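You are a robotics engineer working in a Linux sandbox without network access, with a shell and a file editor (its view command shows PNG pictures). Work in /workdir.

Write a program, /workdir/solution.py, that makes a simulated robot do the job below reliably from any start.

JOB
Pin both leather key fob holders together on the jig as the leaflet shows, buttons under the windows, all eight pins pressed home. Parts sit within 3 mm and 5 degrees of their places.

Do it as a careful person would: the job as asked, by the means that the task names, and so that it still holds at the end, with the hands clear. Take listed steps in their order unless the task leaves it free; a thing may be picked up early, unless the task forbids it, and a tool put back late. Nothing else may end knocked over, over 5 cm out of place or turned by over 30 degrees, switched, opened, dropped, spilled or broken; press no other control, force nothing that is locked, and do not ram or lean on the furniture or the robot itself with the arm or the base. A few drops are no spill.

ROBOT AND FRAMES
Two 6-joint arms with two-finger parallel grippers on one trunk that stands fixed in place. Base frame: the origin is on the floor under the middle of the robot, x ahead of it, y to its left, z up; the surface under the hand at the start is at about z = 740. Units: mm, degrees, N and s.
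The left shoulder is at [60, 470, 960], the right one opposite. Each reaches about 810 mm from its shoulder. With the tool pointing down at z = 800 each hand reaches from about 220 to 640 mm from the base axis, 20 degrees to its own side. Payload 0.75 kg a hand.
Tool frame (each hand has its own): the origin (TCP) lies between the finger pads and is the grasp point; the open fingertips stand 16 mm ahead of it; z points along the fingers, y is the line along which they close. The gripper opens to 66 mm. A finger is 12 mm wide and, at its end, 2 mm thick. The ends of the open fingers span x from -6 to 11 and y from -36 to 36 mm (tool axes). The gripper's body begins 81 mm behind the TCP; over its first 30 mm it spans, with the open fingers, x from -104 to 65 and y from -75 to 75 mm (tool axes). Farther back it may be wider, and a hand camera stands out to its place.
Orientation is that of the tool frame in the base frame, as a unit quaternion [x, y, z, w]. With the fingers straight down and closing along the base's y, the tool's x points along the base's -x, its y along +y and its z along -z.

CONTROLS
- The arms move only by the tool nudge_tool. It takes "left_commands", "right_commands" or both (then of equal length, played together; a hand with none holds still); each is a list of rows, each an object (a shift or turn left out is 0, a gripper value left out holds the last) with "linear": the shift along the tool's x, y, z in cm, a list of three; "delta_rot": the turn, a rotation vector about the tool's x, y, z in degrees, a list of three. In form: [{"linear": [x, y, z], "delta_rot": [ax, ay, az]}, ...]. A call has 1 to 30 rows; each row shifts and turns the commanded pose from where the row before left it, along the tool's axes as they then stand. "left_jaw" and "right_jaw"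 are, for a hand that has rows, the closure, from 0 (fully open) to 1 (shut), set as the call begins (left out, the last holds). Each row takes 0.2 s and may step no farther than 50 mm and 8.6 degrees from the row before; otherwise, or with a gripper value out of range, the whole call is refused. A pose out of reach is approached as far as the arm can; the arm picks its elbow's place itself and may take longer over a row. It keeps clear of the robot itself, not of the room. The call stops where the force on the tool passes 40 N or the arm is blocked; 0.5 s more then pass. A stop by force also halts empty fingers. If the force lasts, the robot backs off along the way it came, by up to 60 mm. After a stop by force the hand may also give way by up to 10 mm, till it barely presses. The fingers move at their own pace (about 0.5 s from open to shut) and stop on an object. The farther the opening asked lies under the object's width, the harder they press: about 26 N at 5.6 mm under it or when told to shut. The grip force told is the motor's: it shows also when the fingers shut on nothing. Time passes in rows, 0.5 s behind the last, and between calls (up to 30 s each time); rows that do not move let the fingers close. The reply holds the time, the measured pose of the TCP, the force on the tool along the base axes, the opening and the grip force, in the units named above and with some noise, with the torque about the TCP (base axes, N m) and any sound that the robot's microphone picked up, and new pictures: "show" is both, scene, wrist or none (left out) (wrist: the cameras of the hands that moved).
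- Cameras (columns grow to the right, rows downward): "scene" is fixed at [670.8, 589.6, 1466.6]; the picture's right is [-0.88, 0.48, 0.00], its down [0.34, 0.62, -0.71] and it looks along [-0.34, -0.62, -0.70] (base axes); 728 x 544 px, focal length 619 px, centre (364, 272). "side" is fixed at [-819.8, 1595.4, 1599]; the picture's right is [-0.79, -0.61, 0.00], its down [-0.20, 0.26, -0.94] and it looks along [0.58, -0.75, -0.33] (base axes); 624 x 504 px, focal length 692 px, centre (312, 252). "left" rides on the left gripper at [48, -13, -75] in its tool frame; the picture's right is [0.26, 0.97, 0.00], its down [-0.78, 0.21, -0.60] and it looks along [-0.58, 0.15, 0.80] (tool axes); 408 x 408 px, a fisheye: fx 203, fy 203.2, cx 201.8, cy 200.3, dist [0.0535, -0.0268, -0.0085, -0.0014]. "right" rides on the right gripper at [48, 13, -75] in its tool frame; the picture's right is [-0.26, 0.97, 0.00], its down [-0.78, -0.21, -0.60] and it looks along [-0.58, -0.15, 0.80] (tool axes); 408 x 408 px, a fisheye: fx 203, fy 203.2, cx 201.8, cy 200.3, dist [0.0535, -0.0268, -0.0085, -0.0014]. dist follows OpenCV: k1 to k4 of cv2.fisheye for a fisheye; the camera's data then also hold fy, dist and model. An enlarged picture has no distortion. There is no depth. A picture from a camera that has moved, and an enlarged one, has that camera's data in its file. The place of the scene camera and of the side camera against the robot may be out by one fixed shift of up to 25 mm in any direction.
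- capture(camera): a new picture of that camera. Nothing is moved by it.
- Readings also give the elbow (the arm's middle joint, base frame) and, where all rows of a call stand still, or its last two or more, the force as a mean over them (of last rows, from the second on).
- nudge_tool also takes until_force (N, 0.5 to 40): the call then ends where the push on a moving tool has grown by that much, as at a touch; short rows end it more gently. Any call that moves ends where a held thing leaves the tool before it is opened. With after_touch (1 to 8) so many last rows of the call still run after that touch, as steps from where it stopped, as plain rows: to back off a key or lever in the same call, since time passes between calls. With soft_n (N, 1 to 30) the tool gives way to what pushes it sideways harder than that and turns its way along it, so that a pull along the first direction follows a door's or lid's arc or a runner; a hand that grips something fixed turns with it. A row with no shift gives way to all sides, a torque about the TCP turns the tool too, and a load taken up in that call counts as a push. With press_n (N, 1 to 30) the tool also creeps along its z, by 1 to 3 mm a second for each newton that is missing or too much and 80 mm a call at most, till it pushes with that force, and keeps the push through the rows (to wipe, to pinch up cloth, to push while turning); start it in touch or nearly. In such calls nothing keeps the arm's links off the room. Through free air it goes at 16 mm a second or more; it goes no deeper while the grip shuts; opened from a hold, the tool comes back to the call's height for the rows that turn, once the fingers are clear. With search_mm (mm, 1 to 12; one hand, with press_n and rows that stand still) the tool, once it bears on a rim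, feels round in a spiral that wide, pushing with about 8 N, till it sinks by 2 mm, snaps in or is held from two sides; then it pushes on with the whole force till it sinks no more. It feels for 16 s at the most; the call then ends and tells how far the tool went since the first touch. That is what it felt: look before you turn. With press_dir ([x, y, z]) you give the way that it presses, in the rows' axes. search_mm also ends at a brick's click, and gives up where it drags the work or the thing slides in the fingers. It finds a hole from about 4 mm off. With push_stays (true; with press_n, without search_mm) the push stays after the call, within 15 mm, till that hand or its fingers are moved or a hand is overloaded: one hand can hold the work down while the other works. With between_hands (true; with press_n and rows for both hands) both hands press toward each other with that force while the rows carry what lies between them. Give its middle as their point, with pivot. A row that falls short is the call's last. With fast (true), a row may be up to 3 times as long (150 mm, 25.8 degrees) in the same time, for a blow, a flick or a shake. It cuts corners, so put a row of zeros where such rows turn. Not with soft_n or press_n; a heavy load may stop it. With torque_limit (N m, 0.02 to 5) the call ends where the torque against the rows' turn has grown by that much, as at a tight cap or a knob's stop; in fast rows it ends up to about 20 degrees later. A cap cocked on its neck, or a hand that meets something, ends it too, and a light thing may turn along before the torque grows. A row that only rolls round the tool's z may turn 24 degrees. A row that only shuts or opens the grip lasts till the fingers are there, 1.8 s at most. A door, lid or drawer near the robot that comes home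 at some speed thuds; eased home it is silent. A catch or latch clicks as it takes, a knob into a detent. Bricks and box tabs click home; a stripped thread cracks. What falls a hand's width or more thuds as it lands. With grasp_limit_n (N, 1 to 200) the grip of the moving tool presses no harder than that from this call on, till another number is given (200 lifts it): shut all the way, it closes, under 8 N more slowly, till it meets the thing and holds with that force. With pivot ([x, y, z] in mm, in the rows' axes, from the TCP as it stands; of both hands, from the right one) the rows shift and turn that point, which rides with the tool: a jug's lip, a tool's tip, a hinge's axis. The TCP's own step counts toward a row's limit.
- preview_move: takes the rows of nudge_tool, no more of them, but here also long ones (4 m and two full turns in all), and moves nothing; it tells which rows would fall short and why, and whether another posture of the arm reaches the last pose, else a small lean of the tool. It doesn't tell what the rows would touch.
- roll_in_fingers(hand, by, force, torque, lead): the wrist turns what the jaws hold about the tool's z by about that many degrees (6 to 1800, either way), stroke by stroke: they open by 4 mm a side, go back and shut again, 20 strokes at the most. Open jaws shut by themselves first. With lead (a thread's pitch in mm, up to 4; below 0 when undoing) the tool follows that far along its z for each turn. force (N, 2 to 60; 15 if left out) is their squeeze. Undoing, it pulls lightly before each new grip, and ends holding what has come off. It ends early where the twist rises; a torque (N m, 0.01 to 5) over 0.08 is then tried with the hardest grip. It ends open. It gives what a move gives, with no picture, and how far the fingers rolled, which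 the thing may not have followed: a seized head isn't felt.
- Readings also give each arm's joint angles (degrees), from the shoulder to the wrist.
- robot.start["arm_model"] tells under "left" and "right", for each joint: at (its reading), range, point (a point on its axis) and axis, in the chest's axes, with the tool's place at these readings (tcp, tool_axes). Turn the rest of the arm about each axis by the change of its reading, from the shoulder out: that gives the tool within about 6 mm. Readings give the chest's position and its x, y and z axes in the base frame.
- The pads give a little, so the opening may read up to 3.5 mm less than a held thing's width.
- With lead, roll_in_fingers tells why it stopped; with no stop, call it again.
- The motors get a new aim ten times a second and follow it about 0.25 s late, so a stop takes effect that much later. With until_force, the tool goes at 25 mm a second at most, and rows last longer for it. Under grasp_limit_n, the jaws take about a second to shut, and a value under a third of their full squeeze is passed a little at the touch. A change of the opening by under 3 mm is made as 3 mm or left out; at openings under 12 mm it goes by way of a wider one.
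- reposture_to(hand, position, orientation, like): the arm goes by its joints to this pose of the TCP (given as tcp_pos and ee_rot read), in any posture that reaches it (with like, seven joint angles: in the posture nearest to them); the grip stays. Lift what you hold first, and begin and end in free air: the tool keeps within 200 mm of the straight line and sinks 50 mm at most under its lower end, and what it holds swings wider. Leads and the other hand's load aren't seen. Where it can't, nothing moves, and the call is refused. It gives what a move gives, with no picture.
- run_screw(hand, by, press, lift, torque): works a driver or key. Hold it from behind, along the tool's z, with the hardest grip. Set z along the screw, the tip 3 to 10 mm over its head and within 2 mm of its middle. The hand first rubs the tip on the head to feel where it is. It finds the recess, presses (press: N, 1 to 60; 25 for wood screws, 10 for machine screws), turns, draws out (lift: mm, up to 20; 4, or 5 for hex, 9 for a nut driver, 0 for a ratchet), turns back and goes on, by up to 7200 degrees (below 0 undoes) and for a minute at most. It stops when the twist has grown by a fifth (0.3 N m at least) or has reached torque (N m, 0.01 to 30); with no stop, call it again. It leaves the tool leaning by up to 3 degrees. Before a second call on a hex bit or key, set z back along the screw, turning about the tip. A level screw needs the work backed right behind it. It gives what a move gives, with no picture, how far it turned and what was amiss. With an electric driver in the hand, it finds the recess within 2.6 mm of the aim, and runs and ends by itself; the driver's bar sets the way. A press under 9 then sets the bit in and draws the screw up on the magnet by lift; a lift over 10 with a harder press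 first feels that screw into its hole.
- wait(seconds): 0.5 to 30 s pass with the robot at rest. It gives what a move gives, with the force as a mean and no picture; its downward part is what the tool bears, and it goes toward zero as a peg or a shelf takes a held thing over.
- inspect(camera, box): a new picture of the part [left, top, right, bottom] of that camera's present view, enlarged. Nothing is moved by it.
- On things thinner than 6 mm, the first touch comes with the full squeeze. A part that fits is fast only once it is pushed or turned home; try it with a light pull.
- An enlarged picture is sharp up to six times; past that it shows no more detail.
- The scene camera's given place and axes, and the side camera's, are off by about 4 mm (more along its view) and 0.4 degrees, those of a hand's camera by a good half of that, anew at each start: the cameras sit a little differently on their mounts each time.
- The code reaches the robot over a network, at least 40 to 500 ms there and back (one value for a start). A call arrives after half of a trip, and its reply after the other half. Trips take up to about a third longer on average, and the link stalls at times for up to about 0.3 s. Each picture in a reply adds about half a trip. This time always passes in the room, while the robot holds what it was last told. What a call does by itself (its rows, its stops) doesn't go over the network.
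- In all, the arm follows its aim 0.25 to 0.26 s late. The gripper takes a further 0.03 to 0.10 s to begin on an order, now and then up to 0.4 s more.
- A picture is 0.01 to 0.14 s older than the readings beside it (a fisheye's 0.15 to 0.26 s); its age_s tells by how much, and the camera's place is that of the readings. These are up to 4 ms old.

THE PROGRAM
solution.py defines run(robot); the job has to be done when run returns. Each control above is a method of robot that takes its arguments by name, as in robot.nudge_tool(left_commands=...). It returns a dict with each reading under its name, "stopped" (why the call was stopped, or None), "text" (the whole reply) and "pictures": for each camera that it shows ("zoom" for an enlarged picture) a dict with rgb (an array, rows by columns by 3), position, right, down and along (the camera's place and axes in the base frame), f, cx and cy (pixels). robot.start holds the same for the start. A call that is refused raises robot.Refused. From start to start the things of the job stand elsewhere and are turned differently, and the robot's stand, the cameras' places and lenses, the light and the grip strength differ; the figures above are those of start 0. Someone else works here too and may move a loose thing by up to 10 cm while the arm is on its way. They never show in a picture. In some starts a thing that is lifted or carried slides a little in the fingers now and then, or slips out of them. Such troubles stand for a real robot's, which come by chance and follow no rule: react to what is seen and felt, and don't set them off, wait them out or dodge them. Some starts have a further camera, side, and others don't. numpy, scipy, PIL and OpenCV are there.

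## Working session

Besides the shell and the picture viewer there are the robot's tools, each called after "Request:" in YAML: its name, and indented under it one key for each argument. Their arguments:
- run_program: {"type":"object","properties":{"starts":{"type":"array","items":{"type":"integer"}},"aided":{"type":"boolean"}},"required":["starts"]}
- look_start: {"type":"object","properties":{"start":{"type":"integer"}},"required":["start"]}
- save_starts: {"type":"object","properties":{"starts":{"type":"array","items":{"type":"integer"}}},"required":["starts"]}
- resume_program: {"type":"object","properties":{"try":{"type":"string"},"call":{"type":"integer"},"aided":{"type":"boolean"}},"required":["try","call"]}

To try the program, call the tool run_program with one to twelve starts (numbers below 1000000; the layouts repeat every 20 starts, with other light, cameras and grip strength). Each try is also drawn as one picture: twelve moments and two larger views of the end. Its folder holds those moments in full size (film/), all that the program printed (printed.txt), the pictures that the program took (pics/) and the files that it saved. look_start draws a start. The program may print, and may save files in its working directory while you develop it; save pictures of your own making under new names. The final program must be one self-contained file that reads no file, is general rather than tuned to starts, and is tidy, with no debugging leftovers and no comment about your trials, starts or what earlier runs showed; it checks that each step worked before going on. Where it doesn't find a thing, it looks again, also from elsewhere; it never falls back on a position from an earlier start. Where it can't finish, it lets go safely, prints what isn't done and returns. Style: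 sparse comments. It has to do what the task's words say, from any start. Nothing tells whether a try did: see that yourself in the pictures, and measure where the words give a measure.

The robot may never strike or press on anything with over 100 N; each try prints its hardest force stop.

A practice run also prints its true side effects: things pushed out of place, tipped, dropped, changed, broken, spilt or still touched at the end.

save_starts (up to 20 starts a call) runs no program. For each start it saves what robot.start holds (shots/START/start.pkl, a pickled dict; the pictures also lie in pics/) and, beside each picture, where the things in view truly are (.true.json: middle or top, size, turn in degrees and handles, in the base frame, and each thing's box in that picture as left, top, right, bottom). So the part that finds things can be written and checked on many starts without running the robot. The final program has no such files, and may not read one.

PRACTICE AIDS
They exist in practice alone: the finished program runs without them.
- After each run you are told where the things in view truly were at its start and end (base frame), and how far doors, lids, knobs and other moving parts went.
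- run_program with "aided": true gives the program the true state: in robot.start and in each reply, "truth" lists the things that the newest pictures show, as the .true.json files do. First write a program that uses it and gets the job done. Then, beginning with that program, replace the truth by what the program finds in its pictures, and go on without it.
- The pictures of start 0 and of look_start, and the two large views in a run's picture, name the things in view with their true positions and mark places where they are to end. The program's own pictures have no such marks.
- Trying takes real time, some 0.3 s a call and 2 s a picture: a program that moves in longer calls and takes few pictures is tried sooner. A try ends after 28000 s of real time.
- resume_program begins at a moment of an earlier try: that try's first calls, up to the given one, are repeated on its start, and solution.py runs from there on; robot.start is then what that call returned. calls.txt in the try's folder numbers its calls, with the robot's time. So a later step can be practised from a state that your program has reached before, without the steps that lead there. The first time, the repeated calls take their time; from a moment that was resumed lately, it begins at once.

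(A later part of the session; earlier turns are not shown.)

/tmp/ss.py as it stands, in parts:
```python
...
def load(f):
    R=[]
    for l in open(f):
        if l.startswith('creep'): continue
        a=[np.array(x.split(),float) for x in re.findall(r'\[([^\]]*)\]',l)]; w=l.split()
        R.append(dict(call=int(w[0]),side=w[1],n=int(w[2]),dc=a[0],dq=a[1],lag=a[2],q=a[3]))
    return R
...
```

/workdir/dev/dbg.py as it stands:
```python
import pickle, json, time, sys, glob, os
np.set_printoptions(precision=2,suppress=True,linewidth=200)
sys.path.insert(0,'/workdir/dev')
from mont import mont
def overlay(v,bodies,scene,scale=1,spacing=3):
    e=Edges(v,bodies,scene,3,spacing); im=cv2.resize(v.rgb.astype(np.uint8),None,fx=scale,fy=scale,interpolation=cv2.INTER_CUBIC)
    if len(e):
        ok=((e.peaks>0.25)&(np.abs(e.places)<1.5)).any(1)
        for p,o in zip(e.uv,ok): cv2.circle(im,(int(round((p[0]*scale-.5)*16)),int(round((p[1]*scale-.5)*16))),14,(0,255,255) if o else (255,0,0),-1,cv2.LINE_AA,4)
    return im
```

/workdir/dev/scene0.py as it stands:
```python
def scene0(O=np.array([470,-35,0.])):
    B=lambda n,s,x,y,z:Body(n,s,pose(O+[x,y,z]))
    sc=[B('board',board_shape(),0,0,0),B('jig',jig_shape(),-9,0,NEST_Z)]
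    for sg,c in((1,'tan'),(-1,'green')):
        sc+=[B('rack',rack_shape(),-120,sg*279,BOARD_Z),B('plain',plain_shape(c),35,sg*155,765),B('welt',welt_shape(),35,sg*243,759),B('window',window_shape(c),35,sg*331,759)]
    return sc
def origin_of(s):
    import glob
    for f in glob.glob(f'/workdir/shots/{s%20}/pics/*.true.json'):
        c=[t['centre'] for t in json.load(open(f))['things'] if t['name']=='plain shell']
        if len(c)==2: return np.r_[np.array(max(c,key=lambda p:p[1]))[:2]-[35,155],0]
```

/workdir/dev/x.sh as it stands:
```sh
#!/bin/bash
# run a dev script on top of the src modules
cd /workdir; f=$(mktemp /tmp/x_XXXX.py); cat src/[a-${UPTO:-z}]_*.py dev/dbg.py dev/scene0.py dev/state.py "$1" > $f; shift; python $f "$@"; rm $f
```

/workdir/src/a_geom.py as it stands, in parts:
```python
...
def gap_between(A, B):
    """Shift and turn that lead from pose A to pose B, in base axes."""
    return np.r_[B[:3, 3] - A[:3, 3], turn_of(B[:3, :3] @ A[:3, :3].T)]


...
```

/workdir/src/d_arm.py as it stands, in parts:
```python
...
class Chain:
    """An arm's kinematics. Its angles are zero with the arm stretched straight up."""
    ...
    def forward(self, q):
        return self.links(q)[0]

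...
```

```bash
cd /workdir; cat > /tmp/an2.py <<'E'
np.set_printoptions(precision=2,suppress=True,linewidth=220)
for run in ('035_start0','035_start13'):
  LOG,cd=pickle.load(open('runs/%s/log.pkl'%run,'rb'))
  ch=Chain.__new__(Chain); ch.__dict__.update(cd)
  for k in (0,3):
    print(run,k)
    for e in LOG:
        if e['tag'] is None or e['tag'][0]!=k or run=='035_start0' and k==3 or run!='035_start0' and k==0: continue
        C0,C1,Q0,Q1=[ch.forward(e[k]) for k in ('c0','c1','q0','q1')]
        print('%-6s st%d'%(e['tag'][1],e['still']),'dc',e['c1']-e['c0'],'q-c',e['q1']-e['c1'],'| Q-C',gap_between(C1,Q1), 'x',e['x'][[1,2,7,8]])
E
dev/x.sh /tmp/an2.py
```

```text
035_start0 0
go     st0 dc [  -1.24   23.78   -6.53  -16.65  -30.44 -175.63] q-c [ 0.29 -0.54  0.54  0.21  0.06  0.29] | Q-C [-3.89  0.56  1.76  0.19  0.19 -0.05] x [ 0.4  -0.1   0.85  0.43]
round  st0 dc [-0.13  1.54  3.58 -0.72 -4.12  1.7 ] q-c [ 0.19 -0.41 -0.5   0.52  0.27 -0.16] | Q-C [-1.11  3.59  6.18  0.75 -0.07  0.11] x [ 0.36 -0.03  0.89  0.46]
sink   st1 dc [ 0.19  0.51  0.37 -0.19 -0.79  0.5 ] q-c [-0.01 -0.28 -0.36  0.34  0.18 -0.1 ] | Q-C [ 0.31  1.55  4.28  0.52 -0.07 -0.08] x [ 0.38 -0.01  0.87  0.43]
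sink   st1 dc [-0.16  0.3   0.3  -0.07 -0.61  0.04] q-c [ 0.16 -0.2  -0.67  0.23  0.38 -0.16] | Q-C [ 0.09  3.11  5.33  0.46 -0.2   0.12] x [ 0.41 -0.01  0.84  0.4 ]
sink   st1 dc [ 0.34  0.13 -0.08 -0.08  0.05  0.37] q-c [-0.2  -0.24 -0.46  0.22  0.23 -0.12] | Q-C [ 2.06  0.32  4.56  0.45 -0.17 -0.23] x [ 0.43 -0.04  0.82  0.41]
round  st0 dc [-0.02 -0.97 -0.83  0.36  1.41 -0.98] q-c [-0.14 -0.29  0.05  0.15 -0.26 -0.14] | Q-C [ 1.04  0.07  2.5   0.43 -0.19  0.02] x [ 0.44 -0.04  0.81  0.41]
sink   st1 dc [-0.2   0.47  0.63 -0.15 -1.1   0.17] q-c [ 0.07 -0.42 -0.3   0.39  0.31 -0.26] | Q-C [-0.67  1.72  5.18  0.46 -0.02  0.1 ] x [ 0.47 -0.    0.78  0.39]
sink   st1 dc [ 0.03  0.21  0.19 -0.08 -0.38  0.18] q-c [ 0.05 -0.35 -0.44  0.47  0.46 -0.39] | Q-C [-0.59  1.77  5.08  0.4   0.08  0.13] x [0.46 0.01 0.79 0.38]
sink   st1 dc [ 0.06  0.14  0.11 -0.06 -0.23  0.15] q-c [-0.02 -0.21 -0.52  0.54  0.48 -0.46] | Q-C [-0.11  1.48  4.21  0.35  0.17  0.09] x [0.45 0.02 0.8  0.38]
round  st0 dc [ 0.23 -0.97 -0.8   0.25  1.63 -0.33] q-c [-0.25 -0.39 -0.51  0.37  0.19 -0.24] | Q-C [ 2.3   0.51  6.2   0.68 -0.21 -0.19] x [0.45 0.02 0.8  0.38]
sink   st1 dc [ 0.03  0.32  0.62 -0.17 -0.89  0.36] q-c [-0.27 -0.42 -0.53  0.36  0.23 -0.29] | Q-C [ 2.5   0.44  6.61  0.67 -0.23 -0.17] x [ 0.44 -0.02  0.81  0.39]
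sink   st1 dc [ 0.02  0.21  0.37 -0.11 -0.55  0.23] q-c [-0.19 -0.47 -0.5   0.34  0.29 -0.11] | Q-C [ 1.91  0.71  6.8   0.68 -0.23 -0.28] x [ 0.43 -0.04  0.82  0.4 ]
sink   st1 dc [-0.09  0.14  0.26 -0.06 -0.4   0.05] q-c [-0.11 -0.28 -0.73  0.4   0.32 -0.18] | Q-C [ 1.79  1.99  6.3   0.7  -0.2  -0.17] x [ 0.41 -0.06  0.83  0.4 ]
sink   st1 dc [ 0.03  0.1   0.09 -0.04 -0.18  0.1 ] q-c [-0.1  -0.32 -0.61  0.32  0.35 -0.1 ] | Q-C [ 1.57  1.42  6.01  0.6  -0.19 -0.22] x [ 0.42 -0.07  0.83  0.41]
sink   st1 dc [-0.1   0.16 -0.63  0.11  0.42 -0.28] q-c [ 0.   -0.36 -0.    0.22 -0.06  0.23] | Q-C [-0.14  0.89  3.26  0.53 -0.11 -0.27] x [ 0.42 -0.09  0.83  0.41]
round  st0 dc [-0.22 -0.57 -1.15  0.36  1.77 -0.68] q-c [ 0.21 -0.21 -0.46  0.17  0.08 -0.27] | Q-C [-0.38  3.36  4.4   0.46 -0.26  0.39] x [ 0.43 -0.08  0.82  0.41]
sink   st1 dc [-0.01  0.43  0.63 -0.18 -1.01  0.35] q-c [ 0.18 -0.42 -0.38  0.16  0.15 -0.27] | Q-C [-0.31  2.83  5.88  0.49 -0.32  0.34] x [ 0.44 -0.08  0.81  0.41]
sink   st1 dc [-0.01  0.21  0.33 -0.09 -0.51  0.18] q-c [ 0.2  -0.34 -0.37  0.15  0.09 -0.24] | Q-C [-0.35  3.07  5.19  0.49 -0.31  0.35] x [ 0.44 -0.08  0.81  0.41]
sink   st1 dc [-0.01  0.21  0.07 -0.05 -0.26  0.09] q-c [ 0.19 -0.34 -0.31  0.12  0.05 -0.22] | Q-C [-0.38  2.89  4.84  0.45 -0.31  0.35] x [ 0.44 -0.08  0.81  0.41]
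round  st0 dc [ 0.02 -1.46 -0.01  0.2   1.41 -0.46] q-c [ 0.1  -0.32 -0.32  0.11  0.24 -0.19] | Q-C [-0.1   1.58  4.56  0.3  -0.2   0.17] x [ 0.45 -0.08  0.81  0.41]
plain  st3 dc [-0.    0.26  0.37 -0.11 -0.59  0.22] q-c [ 0.09 -0.3  -0.53  0.19  0.3  -0.08] | Q-C [ 0.32  2.3   5.5   0.48 -0.24  0.03] x [ 0.45 -0.06  0.8   0.41]
plain  st3 dc [-0.    0.26  0.35 -0.11 -0.59  0.22] q-c [ 0.07 -0.33 -0.58  0.3   0.39 -0.3 ] | Q-C [ 0.25  2.33  5.95  0.47 -0.16  0.14] x [ 0.45 -0.06  0.8   0.41]
plain  st3 dc [-0.    0.14  0.17 -0.06 -0.29  0.11] q-c [ 0.07 -0.33 -0.62  0.36  0.5  -0.38] | Q-C [ 0.08  2.26  6.07  0.43 -0.09  0.16] x [ 0.45 -0.06  0.8   0.41]
plain  st3 dc [-0.    0.14  0.17 -0.06 -0.29  0.11] q-c [ 0.07 -0.36 -0.59  0.41  0.45 -0.33] | Q-C [-0.    2.39  6.1   0.5  -0.08  0.12] x [ 0.45 -0.06  0.8   0.41]
plain  st3 dc [-0.    0.07  0.07 -0.03 -0.13  0.05] q-c [ 0.07 -0.32 -0.55  0.36  0.44 -0.29] | Q-C [-0.03  2.19  5.54  0.43 -0.07  0.1 ] x [ 0.45 -0.06  0.8   0.41]
plain  st3 dc [-0.    0.07  0.07 -0.03 -0.13  0.05] q-c [ 0.03 -0.37 -0.47  0.37  0.42 -0.34] | Q-C [ 0.03  1.7   5.59  0.41 -0.05  0.1 ] x [ 0.45 -0.06  0.8   0.41]
plain  st3 dc [-0.    0.21  0.23 -0.08 -0.42  0.16] q-c [ 0.06 -0.37 -0.37  0.36  0.28 -0.39] | Q-C [-0.17  1.92  5.07  0.42 -0.07  0.22] x [ 0.45 -0.06  0.8   0.41]
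round  st0 dc [ 0.23 -0.96 -1.81  0.49  2.63 -0.86] q-c [-0.06 -0.55  0.03  0.12 -0.   -0.23] | Q-C [ 0.36  0.15  4.94  0.4  -0.25  0.12] x [ 0.45 -0.06  0.8   0.41]
plain  st1 dc [ 0.    0.26  0.37 -0.11 -0.59  0.22] q-c [-0.1  -0.27 -0.35  0.32  0.41 -0.32] | Q-C [ 0.48  0.18  4.01  0.23  0.05 -0.01] x [0.44 0.   0.81 0.39]
plain  st1 dc [ 0.    0.26  0.36 -0.11 -0.59  0.22] q-c [-0.08 -0.26 -0.65  0.42  0.45 -0.47] | Q-C [ 1.03  1.53  5.55  0.44 -0.05  0.1 ] x [0.44 0.   0.81 0.39]
plain  st1 dc [ 0.    0.13  0.17 -0.06 -0.29  0.11] q-c [-0.08 -0.3  -0.49  0.45  0.31 -0.36] | Q-C [ 0.73  1.43  5.07  0.51 -0.03  0.03] x [0.44 0.   0.81 0.39]
plain  st1 dc [ 0.    0.14  0.17 -0.06 -0.29  0.11] q-c [-0.09 -0.27 -0.58  0.46  0.46 -0.38] | Q-C [ 0.76  1.28  5.19  0.44  0.03 -0.01] x [0.44 0.   0.81 0.39]
plain  st1 dc [-0.    0.07  0.07 -0.03 -0.13  0.05] q-c [-0.07 -0.25 -0.44  0.43  0.33 -0.33] | Q-C [0.51 1.15 4.25 0.42 0.05 0.  ] x [0.44 0.   0.81 0.39]
plain  st1 dc [-0.    0.07  0.07 -0.03 -0.13  0.05] q-c [-0.07 -0.3  -0.48  0.46  0.46 -0.38] | Q-C [ 0.39  1.06  4.9   0.39  0.07 -0.  ] x [0.44 0.   0.81 0.39]
plain  st1 dc [-0.    0.21  0.23 -0.08 -0.42  0.16] q-c [-0.07 -0.25 -0.59  0.47  0.48 -0.36] | Q-C [ 0.69  1.4   5.07  0.43  0.05 -0.04] x [0.44 0.   0.81 0.39]
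round  st0 dc [ 0.13 -1.37 -1.07  0.41  2.31 -0.7 ] q-c [-0.14 -0.24 -0.91  0.29  0.78 -0.18] | Q-C [ 1.82  0.83  6.77  0.38 -0.11 -0.28] x [0.44 0.   0.81 0.39]
plain  st3 dc [ 0.    0.26  0.37 -0.11 -0.59  0.22] q-c [-0.15 -0.27 -0.89  0.27  0.74 -0.19] | Q-C [ 2.05  0.79  6.93  0.4  -0.15 -0.27] x [ 0.41 -0.06  0.84  0.4 ]
plain  st3 dc [ 0.    0.26  0.35 -0.11 -0.59  0.22] q-c [-0.13 -0.22 -0.86  0.27  0.63 -0.13] | Q-C [ 2.07  1.11  6.37  0.45 -0.17 -0.28] x [ 0.41 -0.06  0.84  0.4 ]
plain  st3 dc [ 0.    0.14  0.17 -0.06 -0.29  0.11] q-c [-0.13 -0.18 -0.9   0.25  0.65 -0.13] | Q-C [ 2.2   1.14  6.19  0.41 -0.17 -0.28] x [ 0.41 -0.06  0.84  0.4 ]
plain  st3 dc [ 0.    0.14  0.17 -0.06 -0.29  0.11] q-c [-0.09 -0.3  -0.67  0.19  0.56 -0.15] | Q-C [ 1.61  0.84  6.12  0.36 -0.19 -0.18] x [ 0.41 -0.06  0.84  0.4 ]
plain  st3 dc [-0.    0.07  0.07 -0.03 -0.13  0.05] q-c [-0.08 -0.28 -0.71  0.21  0.56 -0.18] | Q-C [ 1.57  1.13  6.16  0.38 -0.19 -0.15] x [ 0.41 -0.06  0.84  0.4 ]
plain  st3 dc [-0.    0.07  0.07 -0.03 -0.13  0.05] q-c [-0.1  -0.29 -0.43  0.2   0.43 -0.08] | Q-C [ 1.04  0.34  4.72  0.3  -0.09 -0.22] x [ 0.41 -0.06  0.84  0.4 ]
plain  st3 dc [-0.    0.21  0.23 -0.09 -0.42  0.16] q-c [-0.09 -0.2  -0.63  0.21  0.62 -0.23] | Q-C [ 1.24  0.58  4.9   0.19 -0.06 -0.13] x [ 0.41 -0.06  0.84  0.4 ]
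round  st0 dc [-0.05 -1.03 -1.46  0.54  2.41 -1.07] q-c [-0.03 -0.18 -0.81  0.5   0.53 -0.56] | Q-C [0.7  2.26 5.6  0.46 0.01 0.2 ] x [ 0.41 -0.06  0.84  0.4 ]
plain  st1 dc [ 0.    0.26  0.37 -0.11 -0.59  0.22] q-c [-0.03 -0.29 -0.61  0.57  0.39 -0.62] | Q-C [0.33 2.11 5.55 0.52 0.04 0.26] x [ 0.43 -0.1   0.82  0.41]
plain  st1 dc [ 0.    0.26  0.35 -0.11 -0.59  0.22] q-c [-0.01 -0.21 -0.79  0.61  0.58 -0.6 ] | Q-C [0.26 2.42 5.6  0.48 0.11 0.19] x [ 0.43 -0.1   0.82  0.41]
plain  st1 dc [ 0.    0.14  0.17 -0.06 -0.29  0.11] q-c [-0.04 -0.15 -0.81  0.64  0.52 -0.62] | Q-C [0.58 2.45 5.12 0.5  0.12 0.18] x [ 0.43 -0.1   0.82  0.41]
plain  st1 dc [ 0.    0.14  0.17 -0.06 -0.29  0.11] q-c [-0.04 -0.29 -0.64  0.62  0.41 -0.61] | Q-C [0.41 2.28 5.65 0.56 0.06 0.21] x [ 0.43 -0.1   0.82  0.41]
plain  st1 dc [-0.    0.07  0.07 -0.03 -0.13  0.05] q-c [-0.04 -0.1  -0.75  0.64  0.57 -0.59] | Q-C [0.28 2.08 4.28 0.38 0.22 0.15] x [ 0.43 -0.1   0.82  0.41]
plain  st1 dc [-0.    0.07  0.07 -0.03 -0.13  0.05] q-c [-0.03 -0.15 -0.81  0.65  0.57 -0.63] | Q-C [0.46 2.39 5.14 0.46 0.15 0.17] x [ 0.43 -0.1   0.82  0.41]
plain  st1 dc [-0.    0.21  0.23 -0.08 -0.42  0.16] q-c [-0.04 -0.14 -0.93  0.66  0.59 -0.61] | Q-C [0.85 2.82 5.71 0.55 0.09 0.14] x [ 0.43 -0.1   0.82  0.41]
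035_start0 3
035_start13 0
035_start13 3
go     st0 dc [-16.93  12.95 -38.1   53.43  10.81 -55.98] q-c [-0.03 -0.42  0.25  0.09  0.07 -0.09] | Q-C [-0.6  -0.92  2.62  0.09 -0.02 -0.02] x [ 0.34 -0.12  0.81  0.38]
round  st0 dc [-0.02  2.15  2.25 -1.77 -3.76  2.76] q-c [-0.01 -0.35 -0.64  0.72  0.52 -0.35] | Q-C [ 0.17  1.57  6.26  0.61  0.06 -0.2 ] x [ 0.32 -0.03  0.83  0.45]
sink   st1 dc [-0.05  0.42  0.53 -0.4  -0.82  0.61] q-c [ 0.04 -0.3  -0.79  0.86  0.57 -0.59] | Q-C [-0.02  2.54  6.48  0.6   0.1  -0.03] x [ 0.35 -0.05  0.81  0.44]
sink   st1 dc [-0.01  0.2   0.37 -0.25 -0.48  0.39] q-c [ 0.04 -0.32 -0.69  0.79  0.42 -0.56] | Q-C [0.12 2.55 6.23 0.62 0.04 0.02] x [ 0.36 -0.08  0.8   0.45]
sink   st1 dc [-0.03  0.12  0.22 -0.15 -0.3   0.21] q-c [ 0.08 -0.35 -0.67  0.75  0.46 -0.48] | Q-C [-0.19  2.69  6.38  0.6   0.02 -0.01] x [ 0.37 -0.09  0.79  0.45]
round  st0 dc [-0.05 -1.41  0.05  0.53  1.2  -0.93] q-c [ 0.1   0.13 -0.24  0.38 -0.22 -0.23] | Q-C [-0.52  2.7  -0.19  0.36  0.09  0.28] x [ 0.37 -0.1   0.79  0.45]
sink   st1 dc [-0.08  0.61  0.58 -0.52 -1.04  0.77] q-c [ 0.18 -0.09 -0.38  0.42  0.24 -0.11] | Q-C [-1.03  2.56  2.53  0.37  0.08  0.  ] x [ 0.47 -0.12  0.72  0.41]
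round  st0 dc [ 0.29 -0.61 -1.    0.39  1.31 -0.68] q-c [-0.    0.07 -0.46  0.3   0.24  0.17] | Q-C [ 0.47  1.01  1.47  0.39  0.05 -0.36] x [ 0.5  -0.12  0.7   0.4 ]
sink   st1 dc [-0.04  0.54  0.48 -0.44 -0.87  0.68] q-c [ 0.03 -0.17 -0.67  0.74  0.2  -0.61] | Q-C [0.35 2.86 4.8  0.59 0.02 0.19] x [ 0.53 -0.12  0.66  0.4 ]
sink   st1 dc [-0.05  0.09  0.41 -0.22 -0.44  0.31] q-c [ 0.09 -0.17 -0.73  0.67  0.27 -0.48] | Q-C [ 0.14  3.29  5.16  0.6  -0.03  0.12] x [ 0.51 -0.15  0.68  0.41]
sink   st1 dc [ 0.02  0.08  0.19 -0.13 -0.21  0.22] q-c [ 0.07 -0.22 -0.46  0.63  0.22 -0.51] | Q-C [-0.36  2.41  4.13  0.45  0.06  0.17] x [ 0.5  -0.15  0.69  0.42]
sink   st1 dc [-0.03  0.1   0.09 -0.08 -0.17  0.1 ] q-c [ 0.06 -0.31 -0.44  0.69  0.15 -0.43] | Q-C [-0.28  2.6   4.96  0.63  0.02  0.1 ] x [ 0.5  -0.14  0.69  0.41]
sink   st1 dc [-0.   -0.06  0.02  0.02  0.03 -0.03] q-c [ 0.07 -0.25 -0.41  0.61  0.12 -0.37] | Q-C [-0.3   2.51  4.22  0.57  0.02  0.1 ] x [ 0.49 -0.13  0.7   0.41]
round  st0 dc [ 0.18 -0.97 -0.76  0.78  1.65 -1.08] q-c [-0.11 -0.02 -0.16  0.7  -0.05 -0.41] | Q-C [-0.08  0.67  0.27  0.39  0.34  0.03] x [ 0.49 -0.13  0.7   0.41]
sink   st1 dc [-0.08  0.62  0.34 -0.41 -0.85  0.6 ] q-c [-0.03 -0.38 -0.38  0.78  0.06 -0.43] | Q-C [0.06 2.12 5.2  0.76 0.05 0.04] x [ 0.54 -0.09  0.65  0.4 ]
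sink   st1 dc [ 0.01  0.21 -0.46  0.11  0.21 -0.17] q-c [-0.05 -0.33  0.05  0.67 -0.17 -0.24] | Q-C [-0.65  1.02  2.33  0.62  0.2   0.02] x [ 0.5  -0.1   0.68  0.4 ]
sink   st1 dc [-0.01  0.02  0.83 -0.39 -0.72  0.6 ] q-c [-0.05 -0.17 -0.77  0.77  0.35 -0.56] | Q-C [ 0.95  2.16  5.3   0.6   0.04 -0.03] x [ 0.49 -0.09  0.69  0.4 ]
sink   st1 dc [ 0.09  0.07  0.03 -0.08 -0.04  0.16] q-c [-0.13 -0.23 -0.53  0.73  0.23 -0.53] | Q-C [ 1.01  1.07  4.48  0.55  0.09 -0.06] x [ 0.49 -0.12  0.7   0.41]
sink   st1 dc [ 0.02  0.06 -0.02 -0.03 -0.03  0.05] q-c [-0.14 -0.27 -0.51  0.77  0.29 -0.59] | Q-C [ 0.92  0.76  4.68  0.5   0.13 -0.07] x [ 0.49 -0.12  0.7   0.41]
sink   st1 dc [ 0.02 -0.01 -0.01  0.01  0.03  0.  ] q-c [-0.15 -0.24 -0.49  0.77  0.27 -0.59] | Q-C [ 0.94  0.66  4.32  0.49  0.14 -0.07] x [ 0.48 -0.12  0.7   0.41]
sink   st1 dc [-0.01 -0.01  0.03 -0.   -0.01  0.  ] q-c [-0.15 -0.24 -0.48  0.77  0.22 -0.59] | Q-C [ 0.95  0.77  4.21  0.52  0.14 -0.05] x [ 0.48 -0.12  0.7   0.41]
round  st0 dc [ 0.   -0.64 -1.32  0.96  1.54 -1.55] q-c [-0.05  0.24 -0.68  0.78  0.44 -0.55] | Q-C [ 0.1   1.24  0.28  0.19  0.45 -0.07] x [ 0.48 -0.12  0.7   0.41]
plain  st3 dc [-0.    0.28  0.3  -0.25 -0.49  0.4 ] q-c [-0.04  0.01 -0.69  0.88  0.43 -0.7 ] | Q-C [0.1  1.68 2.7  0.36 0.34 0.03] x [ 0.55 -0.1   0.64  0.4 ]
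plain  st3 dc [-0.    0.29  0.29 -0.26 -0.48  0.4 ] q-c [-0.04 -0.33 -0.48  0.82  0.34 -0.64] | Q-C [-0.    1.41  5.01  0.5   0.17  0.04] x [ 0.55 -0.1   0.64  0.4 ]
plain  st3 dc [-0.    0.14  0.13 -0.12 -0.23  0.19] q-c [-0.04 -0.37 -0.5   0.8   0.36 -0.52] | Q-C [ 0.08  1.53  5.56  0.59  0.12 -0.06] x [ 0.55 -0.1   0.64  0.4 ]
plain  st3 dc [-0.    0.14  0.13 -0.13 -0.23  0.19] q-c [-0.08 -0.27 -0.55  0.77  0.26 -0.52] | Q-C [ 0.65  1.54  5.01  0.61  0.08 -0.05] x [ 0.55 -0.1   0.64  0.4 ]
plain  st3 dc [ 0.    0.07  0.08 -0.07 -0.12  0.11] q-c [-0.06 -0.26 -0.65  0.82  0.38 -0.56] | Q-C [ 0.56  1.73  5.31  0.59  0.11 -0.07] x [ 0.55 -0.1   0.64  0.4 ]
plain  st3 dc [ 0.    0.07  0.07 -0.07 -0.12  0.11] q-c [-0.05 -0.32 -0.63  0.84  0.47 -0.63] | Q-C [ 0.34  1.57  5.7   0.53  0.14 -0.06] x [ 0.55 -0.1   0.64  0.4 ]
plain  st3 dc [-0.01  0.23  0.18 -0.2  -0.35  0.3 ] q-c [-0.04 -0.3  -0.62  0.79  0.4  -0.55] | Q-C [ 0.49  1.69  5.63  0.56  0.08 -0.07] x [ 0.55 -0.1   0.64  0.4 ]
round  st0 dc [-0.2  -1.8  -0.38  0.91  1.71 -1.42] q-c [ 0.08 -0.17 -0.47  0.23  0.4  -0.  ] | Q-C [ 0.08  1.34  4.01  0.32 -0.1  -0.19] x [ 0.55 -0.1   0.64  0.4 ]
plain  st1 dc [-0.    0.28  0.3  -0.26 -0.49  0.41] q-c [ 0.04 -0.24 -0.66  0.28  0.44 -0.06] | Q-C [ 0.85  1.68  5.94  0.48 -0.23 -0.23] x [ 0.52 -0.1   0.67  0.4 ]
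plain  st1 dc [-0.    0.29  0.28 -0.26 -0.48  0.41] q-c [ 0.05 -0.35 -0.39  0.16  0.35  0.09] | Q-C [ 0.43  1.09  5.56  0.44 -0.24 -0.26] x [ 0.52 -0.1   0.67  0.4 ]
plain  st1 dc [-0.    0.14  0.13 -0.13 -0.23  0.2 ] q-c [ 0.05 -0.26 -0.48  0.16  0.37  0.15] | Q-C [ 0.61  1.3   5.2   0.46 -0.24 -0.32] x [ 0.52 -0.1   0.67  0.4 ]
plain  st1 dc [-0.    0.15  0.13 -0.13 -0.23  0.2 ] q-c [ 0.07 -0.3  -0.49  0.21  0.42  0.08] | Q-C [ 0.4   1.42  5.55  0.45 -0.22 -0.29] x [ 0.52 -0.1   0.67  0.4 ]
plain  st1 dc [ 0.    0.07  0.07 -0.07 -0.12  0.11] q-c [ 0.07 -0.28 -0.56  0.26  0.5  -0.05] | Q-C [ 0.44  1.43  5.65  0.38 -0.18 -0.24] x [ 0.52 -0.1   0.67  0.4 ]
plain  st1 dc [ 0.    0.07  0.07 -0.07 -0.12  0.11] q-c [ 0.08 -0.21 -0.57  0.21  0.41  0.03] | Q-C [ 0.55  1.72  5.15  0.42 -0.21 -0.23] x [ 0.52 -0.1   0.67  0.4 ]
plain  st1 dc [-0.01  0.24  0.18 -0.2  -0.35  0.3 ] q-c [ 0.08 -0.34 -0.27  0.24  0.38  0.09] | Q-C [-0.3   1.03  4.57  0.37 -0.09 -0.27] x [ 0.52 -0.1   0.67  0.4 ]
round  st0 dc [-0.08 -1.16 -1.22  1.16  1.97 -1.84] q-c [ 0.15  0.14 -0.43  0.38  0.42 -0.28] | Q-C [-1.08  1.72  0.39 -0.01  0.25  0.05] x [ 0.52 -0.1   0.67  0.4 ]
plain  st3 dc [-0.    0.28  0.3  -0.26 -0.49  0.41] q-c [ 0.13 -0.1  -0.67  0.4   0.35 -0.4 ] | Q-C [ 0.08  2.73  4.42  0.33 -0.09  0.14] x [ 0.58 -0.06  0.62  0.38]
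plain  st3 dc [-0.    0.29  0.28 -0.26 -0.48  0.41] q-c [ 0.14 -0.29 -0.64  0.4   0.52 -0.32] | Q-C [-0.11  2.38  6.04  0.37 -0.14  0.01] x [ 0.58 -0.06  0.62  0.38]
plain  st3 dc [-0.    0.14  0.13 -0.13 -0.23  0.2 ] q-c [ 0.13 -0.26 -0.61  0.4   0.44 -0.32] | Q-C [-0.03  2.39  5.58  0.38 -0.12  0.02] x [ 0.58 -0.06  0.62  0.38]
plain  st3 dc [-0.    0.15  0.13 -0.13 -0.23  0.2 ] q-c [ 0.15 -0.34 -0.5   0.36  0.41 -0.29] | Q-C [-0.37  2.38  5.83  0.38 -0.15  0.05] x [ 0.58 -0.06  0.62  0.38]
plain  st3 dc [ 0.    0.07  0.07 -0.07 -0.12  0.11] q-c [ 0.13 -0.34 -0.35  0.27  0.35 -0.26] | Q-C [-0.44  1.8   5.02  0.27 -0.13  0.07] x [ 0.58 -0.06  0.62  0.38]
plain  st3 dc [ 0.    0.07  0.07 -0.07 -0.12  0.11] q-c [ 0.13 -0.25 -0.4   0.38  0.43 -0.34] | Q-C [-0.61  1.7   4.23  0.2   0.    0.05] x [ 0.58 -0.06  0.62  0.38]
plain  st3 dc [-0.01  0.24  0.18 -0.2  -0.35  0.3 ] q-c [ 0.16 -0.23 -0.48  0.38  0.44 -0.24] | Q-C [-0.54  2.22  4.54  0.3  -0.05 -0.01] x [ 0.58 -0.06  0.62  0.38]
round  st0 dc [-0.13 -0.92 -2.    1.29  2.24 -2.09] q-c [ 0.11  0.09 -0.8   0.8   0.47 -0.6 ] | Q-C [-0.52  2.94  2.65  0.36  0.28  0.11] x [ 0.58 -0.06  0.62  0.38]
plain  st1 dc [-0.    0.28  0.3  -0.25 -0.49  0.4 ] q-c [ 0.1  -0.12 -1.01  0.84  0.54 -0.72] | Q-C [0.16 3.56 5.97 0.56 0.05 0.15] x [ 0.57 -0.11  0.62  0.4 ]
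plain  st1 dc [-0.    0.29  0.29 -0.26 -0.48  0.4 ] q-c [ 0.09 -0.42 -0.59  0.79  0.36 -0.63] | Q-C [-0.46  2.88  6.69  0.61  0.01  0.17] x [ 0.57 -0.11  0.62  0.4 ]
plain  st1 dc [ 0.    0.14  0.16 -0.14 -0.24  0.21] q-c [ 0.02 -0.41 -0.32  0.76  0.17 -0.66] | Q-C [-0.51  1.99  5.09  0.52  0.09  0.23] x [ 0.57 -0.11  0.62  0.4 ]
plain  st1 dc [ 0.    0.14  0.15 -0.14 -0.24  0.21] q-c [ 0.01 -0.47 -0.37  0.69  0.23 -0.57] | Q-C [-0.14  1.81  6.09  0.56 -0.    0.13] x [ 0.57 -0.11  0.62  0.4 ]
plain  st1 dc [ 0.    0.07  0.07 -0.07 -0.12  0.11] q-c [-0.   -0.33 -0.36  0.74  0.24 -0.58] | Q-C [-0.32  1.6   4.49  0.47  0.14  0.1 ] x [ 0.57 -0.11  0.62  0.4 ]
plain  st1 dc [ 0.    0.07  0.07 -0.07 -0.12  0.11] q-c [ 0.01 -0.36 -0.47  0.69  0.36 -0.6 ] | Q-C [-0.11  1.69  5.39  0.44  0.07  0.09] x [ 0.57 -0.11  0.62  0.4 ]
plain  st1 dc [-0.01  0.23  0.18 -0.2  -0.35  0.3 ] q-c [ 0.   -0.36 -0.63  0.73  0.32 -0.57] | Q-C [ 0.46  2.32  6.41  0.62 -0.04  0.05] x [ 0.57 -0.11  0.62  0.4 ]
```

```bash
cd /workdir; for s in 1 4; do echo start $s; grep -E "PICK|PUT|INSERT|PRESS|TROUBLE|RESULT|DRAG|DONE|cpu|PUSHED" runs/034_start$s/dbg.txt | cut -c1-170 | grep -v "^.*PRESS" | head -90; done
```

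```text
start 1
[57] PICK left tan plain shell at [ 35. 155. 765.] rot [0. 0. 0.] head 0 tilt 25 camz 0.4 yz 0.0 open 66.0 cost 2.38 last True
[75] PUT tan plain shell last head -2 tilt 25 camz 0.4 yz 0.0
[173] RESULT tan plain shell [ 0.45 -0.11 -0.06  0.69  0.06  0.04] 0.96/564 o032_result.jpg
[173] PICK right green plain shell at [  35. -155.  765.] rot [0. 0. 0.] head 0 tilt 25 camz 0.4 yz 0.0 open 66.0 cost 2.0 last True
[191] PUT green plain shell last head 2 tilt 25 camz 0.4 yz -0.0
[241] RESULT green plain shell [-0.44 -0.61 -0.88 -0.33  0.04  0.22] 0.91/538 o038_result.jpg
[241] PICK left black remote at [-63.3 152.5 760.6] rot [  0.1  -0.5 127.9] head 127 tilt 15 camz 0.3 yz 0.0 open 49.0 cost 2.69 last True
[260] PUT black remote last head -2 tilt 15 camz 0.3 yz 0.0
[277] RESULT black remote [-0.15  0.42 -0.35  0.29  0.1  -0.29] 0.94/338 o043_result.jpg
[277] PICK right blue remote at [-100.3 -149.6  760.7] rot [-0.8 -0.3 -0.2] head -3 tilt 15 camz 0.3 yz 0.0 open 49.0 cost 1.56 last True
[296] PUT blue remote last head -0 tilt 16 camz 0.3 yz 0.0
[324] RESULT blue remote [ 0.35 -0.86  0.28 -1.5  -0.77  1.4 ] 0.96/343 o048_result.jpg
[324] PICK left brown welt at [ 35. 243. 759.] rot [0. 0. 0.] head 0 tilt 25 camz 0.4 yz 0.0 open 66.0 cost 2.29 last True
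[342] PUT brown welt last head -1 tilt 25 camz 0.4 yz 0.0
[396] RESULT brown welt [ 0.12  0.73 -0.29  0.03  0.04 -0.16] 0.85/447 o054_result.jpg
[396] PICK right brown welt at [  35. -243.  759.] rot [0. 0. 0.] head 0 tilt 20 camz 0.3 yz 0.0 open 66.0 cost 2.22 last True
[416] PUT brown welt last head 3 tilt 20 camz 0.3 yz -0.0
[494] RESULT brown welt [ 0.54 -0.04 -0.09  0.08 -0.07  0.09] 0.82/424 o061_result.jpg
[494] PICK left tan window shell at [ 35. 331. 759.] rot [0. 0. 0.] head 0 tilt 20 camz 0.3 yz 0.0 open 55.5 cost 0.91 last True
[514] PUT tan window shell last head -2 tilt 20 camz 0.3 yz 0.0
[552] RESULT tan window shell [ 0.04  0.51  0.37  0.11 -0.42 -0.05] 0.95/474 o066_result.jpg
[552] PICK right green window shell at [  35. -331.  759.] rot [0. 0. 0.] head 0 tilt 20 camz 0.3 yz 0.0 open 55.5 cost 0.84 last True
[574] PUT green window shell last head 2 tilt 20 camz 0.3 yz -0.0
[613] RESULT green window shell [ 0.28 -0.14  0.41  0.   -0.67  0.22] 0.92/456 o071_result.jpg
[613] PICK left brass pin at [-84.2 342.9 758.1] head -126 pitch 0.0 head -126 tilt 30 camz -0.5 yz -0.0 open 23.0 cost 0.13 last True
[642] INSERT (1, 36.5, 21.5) [0. 0.] head -70 tilt 60 camz 0.9 yz 0.0
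[681]   PUSHED 0.69
[686] RESULT pin [0.19 0.05 4.09] lean 0.53 0.57/50 o076_pin.jpg
[686] PICK right brass pin at [-131.9  -64.1  758. ] head -31 pitch 0.0 head -31 tilt 30 camz -0.5 yz -0.0 open 23.0 cost 0.13 last True
[706] INSERT (-1, 36.5, 21.5) [0. 0.] head -1 tilt 59 camz 0.9 yz 0.0
[729]   PUSHED 2.21
[734] RESULT pin [-0.36 -0.57  6.22] lean 0.96 0.95/83 o081_pin.jpg
[734] PICK right brass pin at [ -80.8 -194.2  758.1] head 153 pitch -0.1 head 153 tilt 30 camz -0.5 yz -0.0 open 23.0 cost 0.52 last True
[753] INSERT (1, 36.5, -21.5) [0. 0.] head 10 tilt 60 camz 0.9 yz 0.0
[779]   PUSHED 0.75
[784] RESULT pin [-0.31  0.07  5.4 ] lean 0.64 0.88/79 o086_pin.jpg
[784] PICK right brass pin at [-154.5   15.8  758.1] head -39 pitch 0.2 head -39 tilt 30 camz -0.5 yz -0.0 open 23.0 cost 2.42 last True
[814] INSERT (-1, 36.5, -21.5) [0. 0.] head 0 tilt 59 camz 0.9 yz 0.0
[842]   PUSHED 1.72
[847] RESULT pin [-0.2  -0.07  7.12] lean 0.68 0.94/83 o091_pin.jpg
[847] PICK right brass pin at [-186.1 -284.   747. ] head 36 pitch 14.8 head -144 tilt 0 camz 0.0 yz -0.0 open 23.0 cost 15.93 last False
[866] PUT brass pin STOP [-135.   -0.  758.] head 88 tilt 16 camz 0.3 yz 0.0
[883] PICK left brass pin at [-134.6   -0.4  758.1] head -89 pitch -1.8 head -89 tilt 28 camz -0.5 yz 0.0 open 23.0 cost 0.13 last True
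[915] INSERT (1, -36.5, 21.5) [0. 0.] head -100 tilt 61 camz 0.9 yz -0.0
[965]   PUSHED 0.28
[970] RESULT pin [0.12 0.36 4.3 ] lean 0.49 0.75/66 o101_pin.jpg
[970] PICK right brass pin at [-110.4 -190.4  758.1] head 157 pitch 0.1 head -114 tilt 20 camz -0.0 yz 0.3 open 17.0 cost 24.41 last False
[993] PUT brass pin STOP [-135.   -0.  758.] head -12 tilt 0 camz 0.0 yz -0.0
[1006] PICK right brass pin at [-135.1   -1.1  758.1] head 121 pitch -2.1 head 121 tilt 28 camz -0.5 yz -0.0 open 23.0 cost 0.13 last True
[1022] INSERT (-1, -36.5, 21.5) [0. 0.] head 10 tilt 61 camz 0.9 yz 0.0
[1043]   PUSHED 1.97
[1048] RESULT pin [-0.37 -0.76  7.12] lean 1.13 0.89/80 o110_pin.jpg
[1048] DRAG ['brass pin at [-178.9   -9.6  746.1] head 76 pitch 0.1', 'brass pin at [-141.5  302.9  758. ] head -124 pitch -0.1']
[1070] DRAGGED [('brass pin at [-195.8  -10.   746. ] head 75 pitch 0.2', array([-28.,   0.,   0.]))] head 173 tilt 10 camz 0.2 yz -0.0
[1070] TROUBLE the brass pin is no longer where it was
[1077] PICK left brass pin at [-183.7   -8.4  746. ] head 76 pitch 0.1 head -104 tilt 15 camz 0.3 yz -0.0 open 17.0 cost 19.15 last False
[1104] PUT brass pin STOP [-135.   80.  758.] head -90 tilt 15 camz 0.3 yz -0.0
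[1125] PICK right brass pin at [-135.1   79.7  758.1] head 90 pitch 1.5 head 90 tilt 31 camz -0.5 yz -0.0 open 23.0 cost 0.13 last True
[1143] INSERT (1, -36.5, -21.5) [0. 0.] head 20 tilt 58 camz 0.9 yz 0.0
[1174]   PUSHED 1.5
[1179] RESULT pin [-0.68 -0.16  6.93] lean 1.03 0.87/77 o123_pin.jpg
[1179] DRAG ['brass pin at [-141.5  302.9  758. ] head -124 pitch -0.1']
[1208] DRAGGED [('brass pin at [-143.8  305.5  758.1] head -123 pitch 0.1', array([-24.,  14.,   0.]))] head 80 tilt 10 camz 0.2 yz -0.0
[1208] DRAG ['brass pin at [-143.8  305.5  758.1] head -123 pitch 0.1']
[1228] DRAGGED [('brass pin at [-158.4  296.7  757.9] head -124 pitch -0.1', array([-24., -14.,   0.]))] head 151 tilt 10 camz 0.2 yz -0.0
[1228] TROUBLE the brass pin is no longer where it was
[1234] DRAG ['brass pin at [-144.2  304.7  758.1] head -125 pitch -0.0']
[1253] DRAGGED [('brass pin at [-146.6  306.6  758. ] head -121 pitch -0.1', array([-28.,   0.,   0.]))] head 137 tilt 11 camz 0.2 yz -0.0
[1253] DRAG ['brass pin at [-146.6  306.6  758. ] head -121 pitch -0.1']
[1273] DRAGGED [('brass pin at [-155.7  291.7  757.8] head -123 pitch -0.2', array([-14., -24.,   0.]))] head 119 tilt 20 camz 0.3 yz 0.0
[1273] TROUBLE the brass pin is no longer where it was
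[1279] PICK left brass pin at [-148.   305.4  758.4] head -124 pitch 11.9 head 30 tilt 20 camz -0.3 yz -0.2 open 17.0 cost 26.97 last False
[1313] PUT brass pin STOP [-135.  120.  758.] head -119 tilt 27 camz -0.5 yz 0.0
[1333] PICK right brass pin at [-134.6  119.6  758.1] head 61 pitch -1.5 head 61 tilt 29 camz -0.5 yz -0.0 open 23.0 cost 0.38 last True
[1357] INSERT (-1, -36.5, -21.5) [0. 0.] head 20 tilt 59 camz 0.9 yz 0.0
[1379]   PUSHED 1.2
[1384] RESULT pin [-0.77 -0.83  6.12] lean 1.62 0.85/74 o146_pin.jpg
[1405]   PUSHED 2.8
[1428]   PUSHED 2.85
[1450]   PUSHED 2.71
[1468]   PUSHED 3.13
[1491]   PUSHED 3.0
[1514]   PUSHED 2.85
[1536]   PUSHED 4.04
[1558]   PUSHED 3.09
[1559] DONE
[1561] cpu 77.92 t 2343.0
start 4
[66] PICK left tan plain shell at [ 35. 155. 765.] rot [0. 0. 0.] head 0 tilt 25 camz 0.4 yz 0.0 open 66.0 cost 2.37 last True
[89] PUT tan plain shell last head -2 tilt 25 camz 0.4 yz 0.0
[242] RESULT tan plain shell [ 0.14 -0.06 -0.25  0.38 -0.08  0.17] 0.91/507 o035_result.jpg
[242] PICK right green plain shell at [  35. -155.  765.] rot [0. 0. 0.] head 0 tilt 25 camz 0.4 yz 0.0 open 66.0 cost 2.0 last True
[261] PUT green plain shell last head 2 tilt 26 camz 0.4 yz -0.0
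[315] RESULT green plain shell [-0.23 -1.03 -0.7  -0.35  0.11  0.1 ] 0.91/535 o042_result.jpg
[315] PICK left black remote at [-48.4 153.4 760.9] rot [   0.    -0.2 -104.8] head -104 tilt 25 camz 0.4 yz -0.0 open 49.0 cost 0.34 last True
[336] PUT black remote last head 1 tilt 25 camz 0.4 yz -0.0
[414] RESULT black remote [ 0.02 -0.56 -0.77  0.11  0.11  0.29] 0.89/316 o049_result.jpg
[414] PICK right blue remote at [ -73.8 -163.4  760.8] rot [ 0.2 -0.3 77.7] head 78 tilt 20 camz 0.3 yz -0.0 open 49.0 cost 0.38 last True
[432] PUT blue remote last head 1 tilt 21 camz 0.4 yz -0.0
[516] RESULT blue remote [ 0.53 -0.27 -0.41 -0.66 -0.7  -0.03] 0.92/328 o056_result.jpg
[516] PICK left brown welt at [ 35. 243. 759.] rot [0. 0. 0.] head 0 tilt 25 camz 0.4 yz 0.0 open 66.0 cost 2.3 last True
[536] PUT brown welt last head -1 tilt 25 camz 0.4 yz 0.0
[599] RESULT brown welt [-0.26  0.39 -0.31  0.4  -0.55  0.09] 0.87/449 o062_result.jpg
[599] PICK right brown welt at [  35. -243.  759.] rot [0. 0. 0.] head 0 tilt 15 camz 0.3 yz 0.0 open 66.0 cost 2.4 last True
[618] PUT brown welt last head 1 tilt 15 camz 0.3 yz -0.0
[650] RESULT brown welt [ 0.3  -0.54 -0.22  0.18  0.05  0.09] 0.78/401 o067_result.jpg
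[650] PICK left tan window shell at [ 35. 331. 759.] rot [0. 0. 0.] head 0 tilt 20 camz 0.3 yz 0.0 open 55.5 cost 0.93 last True
[670] PUT tan window shell last head -3 tilt 20 camz 0.3 yz 0.0
[758] RESULT tan window shell [ 0.08  1.57  0.43  0.35 -0.46 -0.31] 0.91/458 o075_result.jpg
[758] PICK left tan window shell at [ -8.9  57.6 793.1] rot [ 0.3 -0.5 -0.3] head 1 tilt 25 camz 0.4 yz -0.0 open 55.5 cost 53.28 last False
[774] PUT tan window shell STOP [-135.   79.  752.] head -88 tilt 24 camz 0.4 yz -0.0
[834] PICK left tan window shell at [-134.1   77.8  752. ] rot [ -0.3  -0.3 -89.8] head -90 tilt 25 camz 0.4 yz 0.0 open 55.5 cost 0.25 last True
[849] TROUBLE the fingers missed the tan window shell
[851] DRAG ['tan window shell at [-136.9   77.5  755. ] rot [ -3.4   2.9 -90.4]']
[870] DRAGGED [('tan window shell at [-139.2   78.8  752.9] rot [ -0.5  -0.4 -91.4]', array([-28.,   0.,   0.]))] head 9 tilt 10 camz 0.2 yz -0.0
[870] PICK left tan window shell at [-139.2   78.8  752.9] rot [ -0.5  -0.4 -91.4] head -91 tilt 26 camz 0.4 yz 0.0 open 55.5 cost 0.24 last True
[890] PUT tan window shell last head 1 tilt 26 camz 0.4 yz -0.0
[915] RESULT tan window shell [-0.01  0.11  0.08  0.22 -0.35  0.09] 0.93/455 o092_result.jpg
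[915] PICK right green window shell at [  35. -331.  759.] rot [0. 0. 0.] head 0 tilt 5 camz -0.1 yz 0.0 open 55.5 cost 1.24 last True
[939] PUT green window shell last head 4 tilt 5 camz -0.1 yz 0.0
[1011] RESULT green window shell [-0.21 -0.01 -0.28  0.14  0.22 -0.03] 0.90/409 o099_result.jpg
[1011] PICK left brass pin at [-66.6 287.4 758.1] head 110 pitch -0.1 head 110 tilt 30 camz -0.5 yz -0.0 open 23.0 cost 0.37 last True
[1032] INSERT (1, 36.5, 21.5) [0. 0.] head -70 tilt 61 camz 0.9 yz -0.0
[1088]   PUSHED 1.03
[1093] RESULT pin [0.2  0.22 4.44] lean 0.84 0.65/57 o105_pin.jpg
[1093] PICK right brass pin at [ -67.6 -230.4  758.1] head 130 pitch 0.0 head 130 tilt 30 camz -0.5 yz -0.0 open 23.0 cost 0.13 last True
[1122] INSERT (-1, 36.5, 21.5) [0. 0.] head 10 tilt 60 camz 0.9 yz 0.0
[1157]   PUSHED 0.93
[1162] RESULT pin [-0.04 -0.35  6.12] lean 0.24 0.88/79 o110_pin.jpg
[1162] PICK right brass pin at [-135.7 -125.7  758.1] head -167 pitch -0.1 head -167 tilt 30 camz -0.5 yz -0.0 open 23.0 cost 1.18 last True
[1180] INSERT (1, 36.5, -21.5) [0. 0.] head 10 tilt 59 camz 0.9 yz -0.0
[1207]   PUSHED 1.11
[1212] RESULT pin [-0.58  0.18  5.75] lean 0.87 0.91/81 o115_pin.jpg
[1212] PICK right brass pin at [ 104.3 -296.3  758.1] head 109 pitch -0.1 head 93 tilt 31 camz -0.5 yz -0.2 open 17.0 cost 8.33 last True
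[1217] TROUBLE the brass pin is no longer where it was
[1223] PICK right brass pin at [  41.9 -289.9  758.1] head 132 pitch 0.2 head 132 tilt 30 camz -0.5 yz -0.0 open 23.0 cost 0.49 last True
[1239] INSERT (-1, 36.5, -21.5) [0. 0.] head 0 tilt 60 camz 0.9 yz -0.0
[1273]   PUSHED 0.85
[1278] RESULT pin [-0.22 -0.41  6.19] lean 0.54 0.93/83 o123_pin.jpg
[1278] PICK right brass pin at [-125.4  -73.4  758.2] head -139 pitch -0.4 head -122 tilt 31 camz -0.5 yz 0.2 open 17.0 cost 12.16 last True
[1299] INSERT (1, -36.5, 21.5) [0. 0.] head 30 tilt 59 camz 0.9 yz -0.0
[1380]   PUSHED 0.39
[1385] RESULT pin [-0.48 -0.36  5.04] lean 0.86 0.92/80 o131_pin.jpg
[1385] PICK left brass pin at [133.6 281.9 746.4] head -112 pitch 87.2 head -90 tilt 27 camz 0.5 yz -0.0 open 17.0 cost 28.44 last False
[1419] PUT brass pin STOP [-46. 320. 758.] head -91 tilt 59 camz -0.9 yz 0.0
[1439] PICK left brass pin at [-45.3 319.2 758.1] head 89 pitch 0.1 head 90 tilt 30 camz -0.5 yz -0.0 open 23.0 cost 0.21 last True
[1457] INSERT (-1, -36.5, 21.5) [0. 0.] head -29 tilt 61 camz 0.9 yz -0.0
[1495]   PUSHED 1.26
[1500] RESULT pin [-0.66  0.33  5.26] lean 1.26 0.94/82 o140_pin.jpg
[1500] PICK right brass pin at [ -96.7 -248.4  758.1] head -98 pitch -0.1 head 172 tilt 30 camz -0.0 yz 0.5 open 17.0 cost 28.01 last False
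[1506] TROUBLE the brass pin is no longer where it was
[1512] PICK right brass pin at [ -94.9 -249.   758. ] head -104 pitch -0.2 head -158 tilt 24 camz 0.2 yz 0.3 open 17.0 cost 25.01 last False
[1540] PUT brass pin STOP [-135.  -81.  758.] head 122 tilt 14 camz 0.2 yz -0.0
[1559] PICK right brass pin at [-135.   -80.   758.1] head 120 pitch 2.6 head 120 tilt 33 camz -0.5 yz -0.0 open 23.0 cost 0.13 last True
[1578] INSERT (1, -36.5, -21.5) [0. 0.] head 20 tilt 60 camz 0.9 yz -0.0
[1610] TROUBLE the brass pin can't be made out in the fingers
[1612] INSERT (1, -36.5, -21.5) [-0.  0.] head 30 tilt 59 camz 0.9 yz 0.0
[1656] TROUBLE the brass pin can't be made out in the fingers
[1658] INSERT (1, -36.5, -21.5) [ 0.05 -0.7 ] head 30 tilt 59 camz 0.9 yz 0.0
[1765]   PUSHED 0.89
[1770] RESULT pin [-0.69 -0.28  5.84] lean 0.94 0.85/77 o160_pin.jpg
[1770] DRAG ['brass pin at [-179.8  102.4  746.1] head -63 pitch -0.1']
[1797] DRAGGED [('brass pin at [-190.5   97.1  745.8] head -52 pitch -0.1', array([-28.,   0.,   0.]))] head -166 tilt 20 camz 0.3 yz 0.0
[1797] PICK left brass pin at [-190.5   97.1  745.8] head -52 pitch -0.1 head 129 tilt 15 camz 0.3 yz 0.0 open 23.0 cost 17.24 last False
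[1816] PUT brass pin STOP [-135.   79.  758.] head -151 tilt 14 camz 0.2 yz -0.0
[1830] PICK right brass pin at [-135.9   80.8  758.1] head 29 pitch -0.1 head 29 tilt 30 camz -0.5 yz -0.0 open 23.0 cost 0.16 last True
[1860] INSERT (-1, -36.5, -21.5) [0. 0.] head 31 tilt 60 camz 0.9 yz -0.0
[1987] TROUBLE the right hand could not be lined up
[1989] INSERT (-1, -36.5, -21.5) [-0.  0.] head 29 tilt 59 camz 0.9 yz 0.0
[2018]   PUSHED 0.6
[2023] RESULT pin [-0.6  -0.87  3.52] lean 1.5 0.72/62 o180_pin.jpg
[2038]   PUSHED 2.95
[2070]   PUSHED 2.86
[2089]   PUSHED 3.31
[2111]   PUSHED 2.62
[2133]   PUSHED 3.08
[2153]   PUSHED 3.21
[2180]   PUSHED 3.31
```

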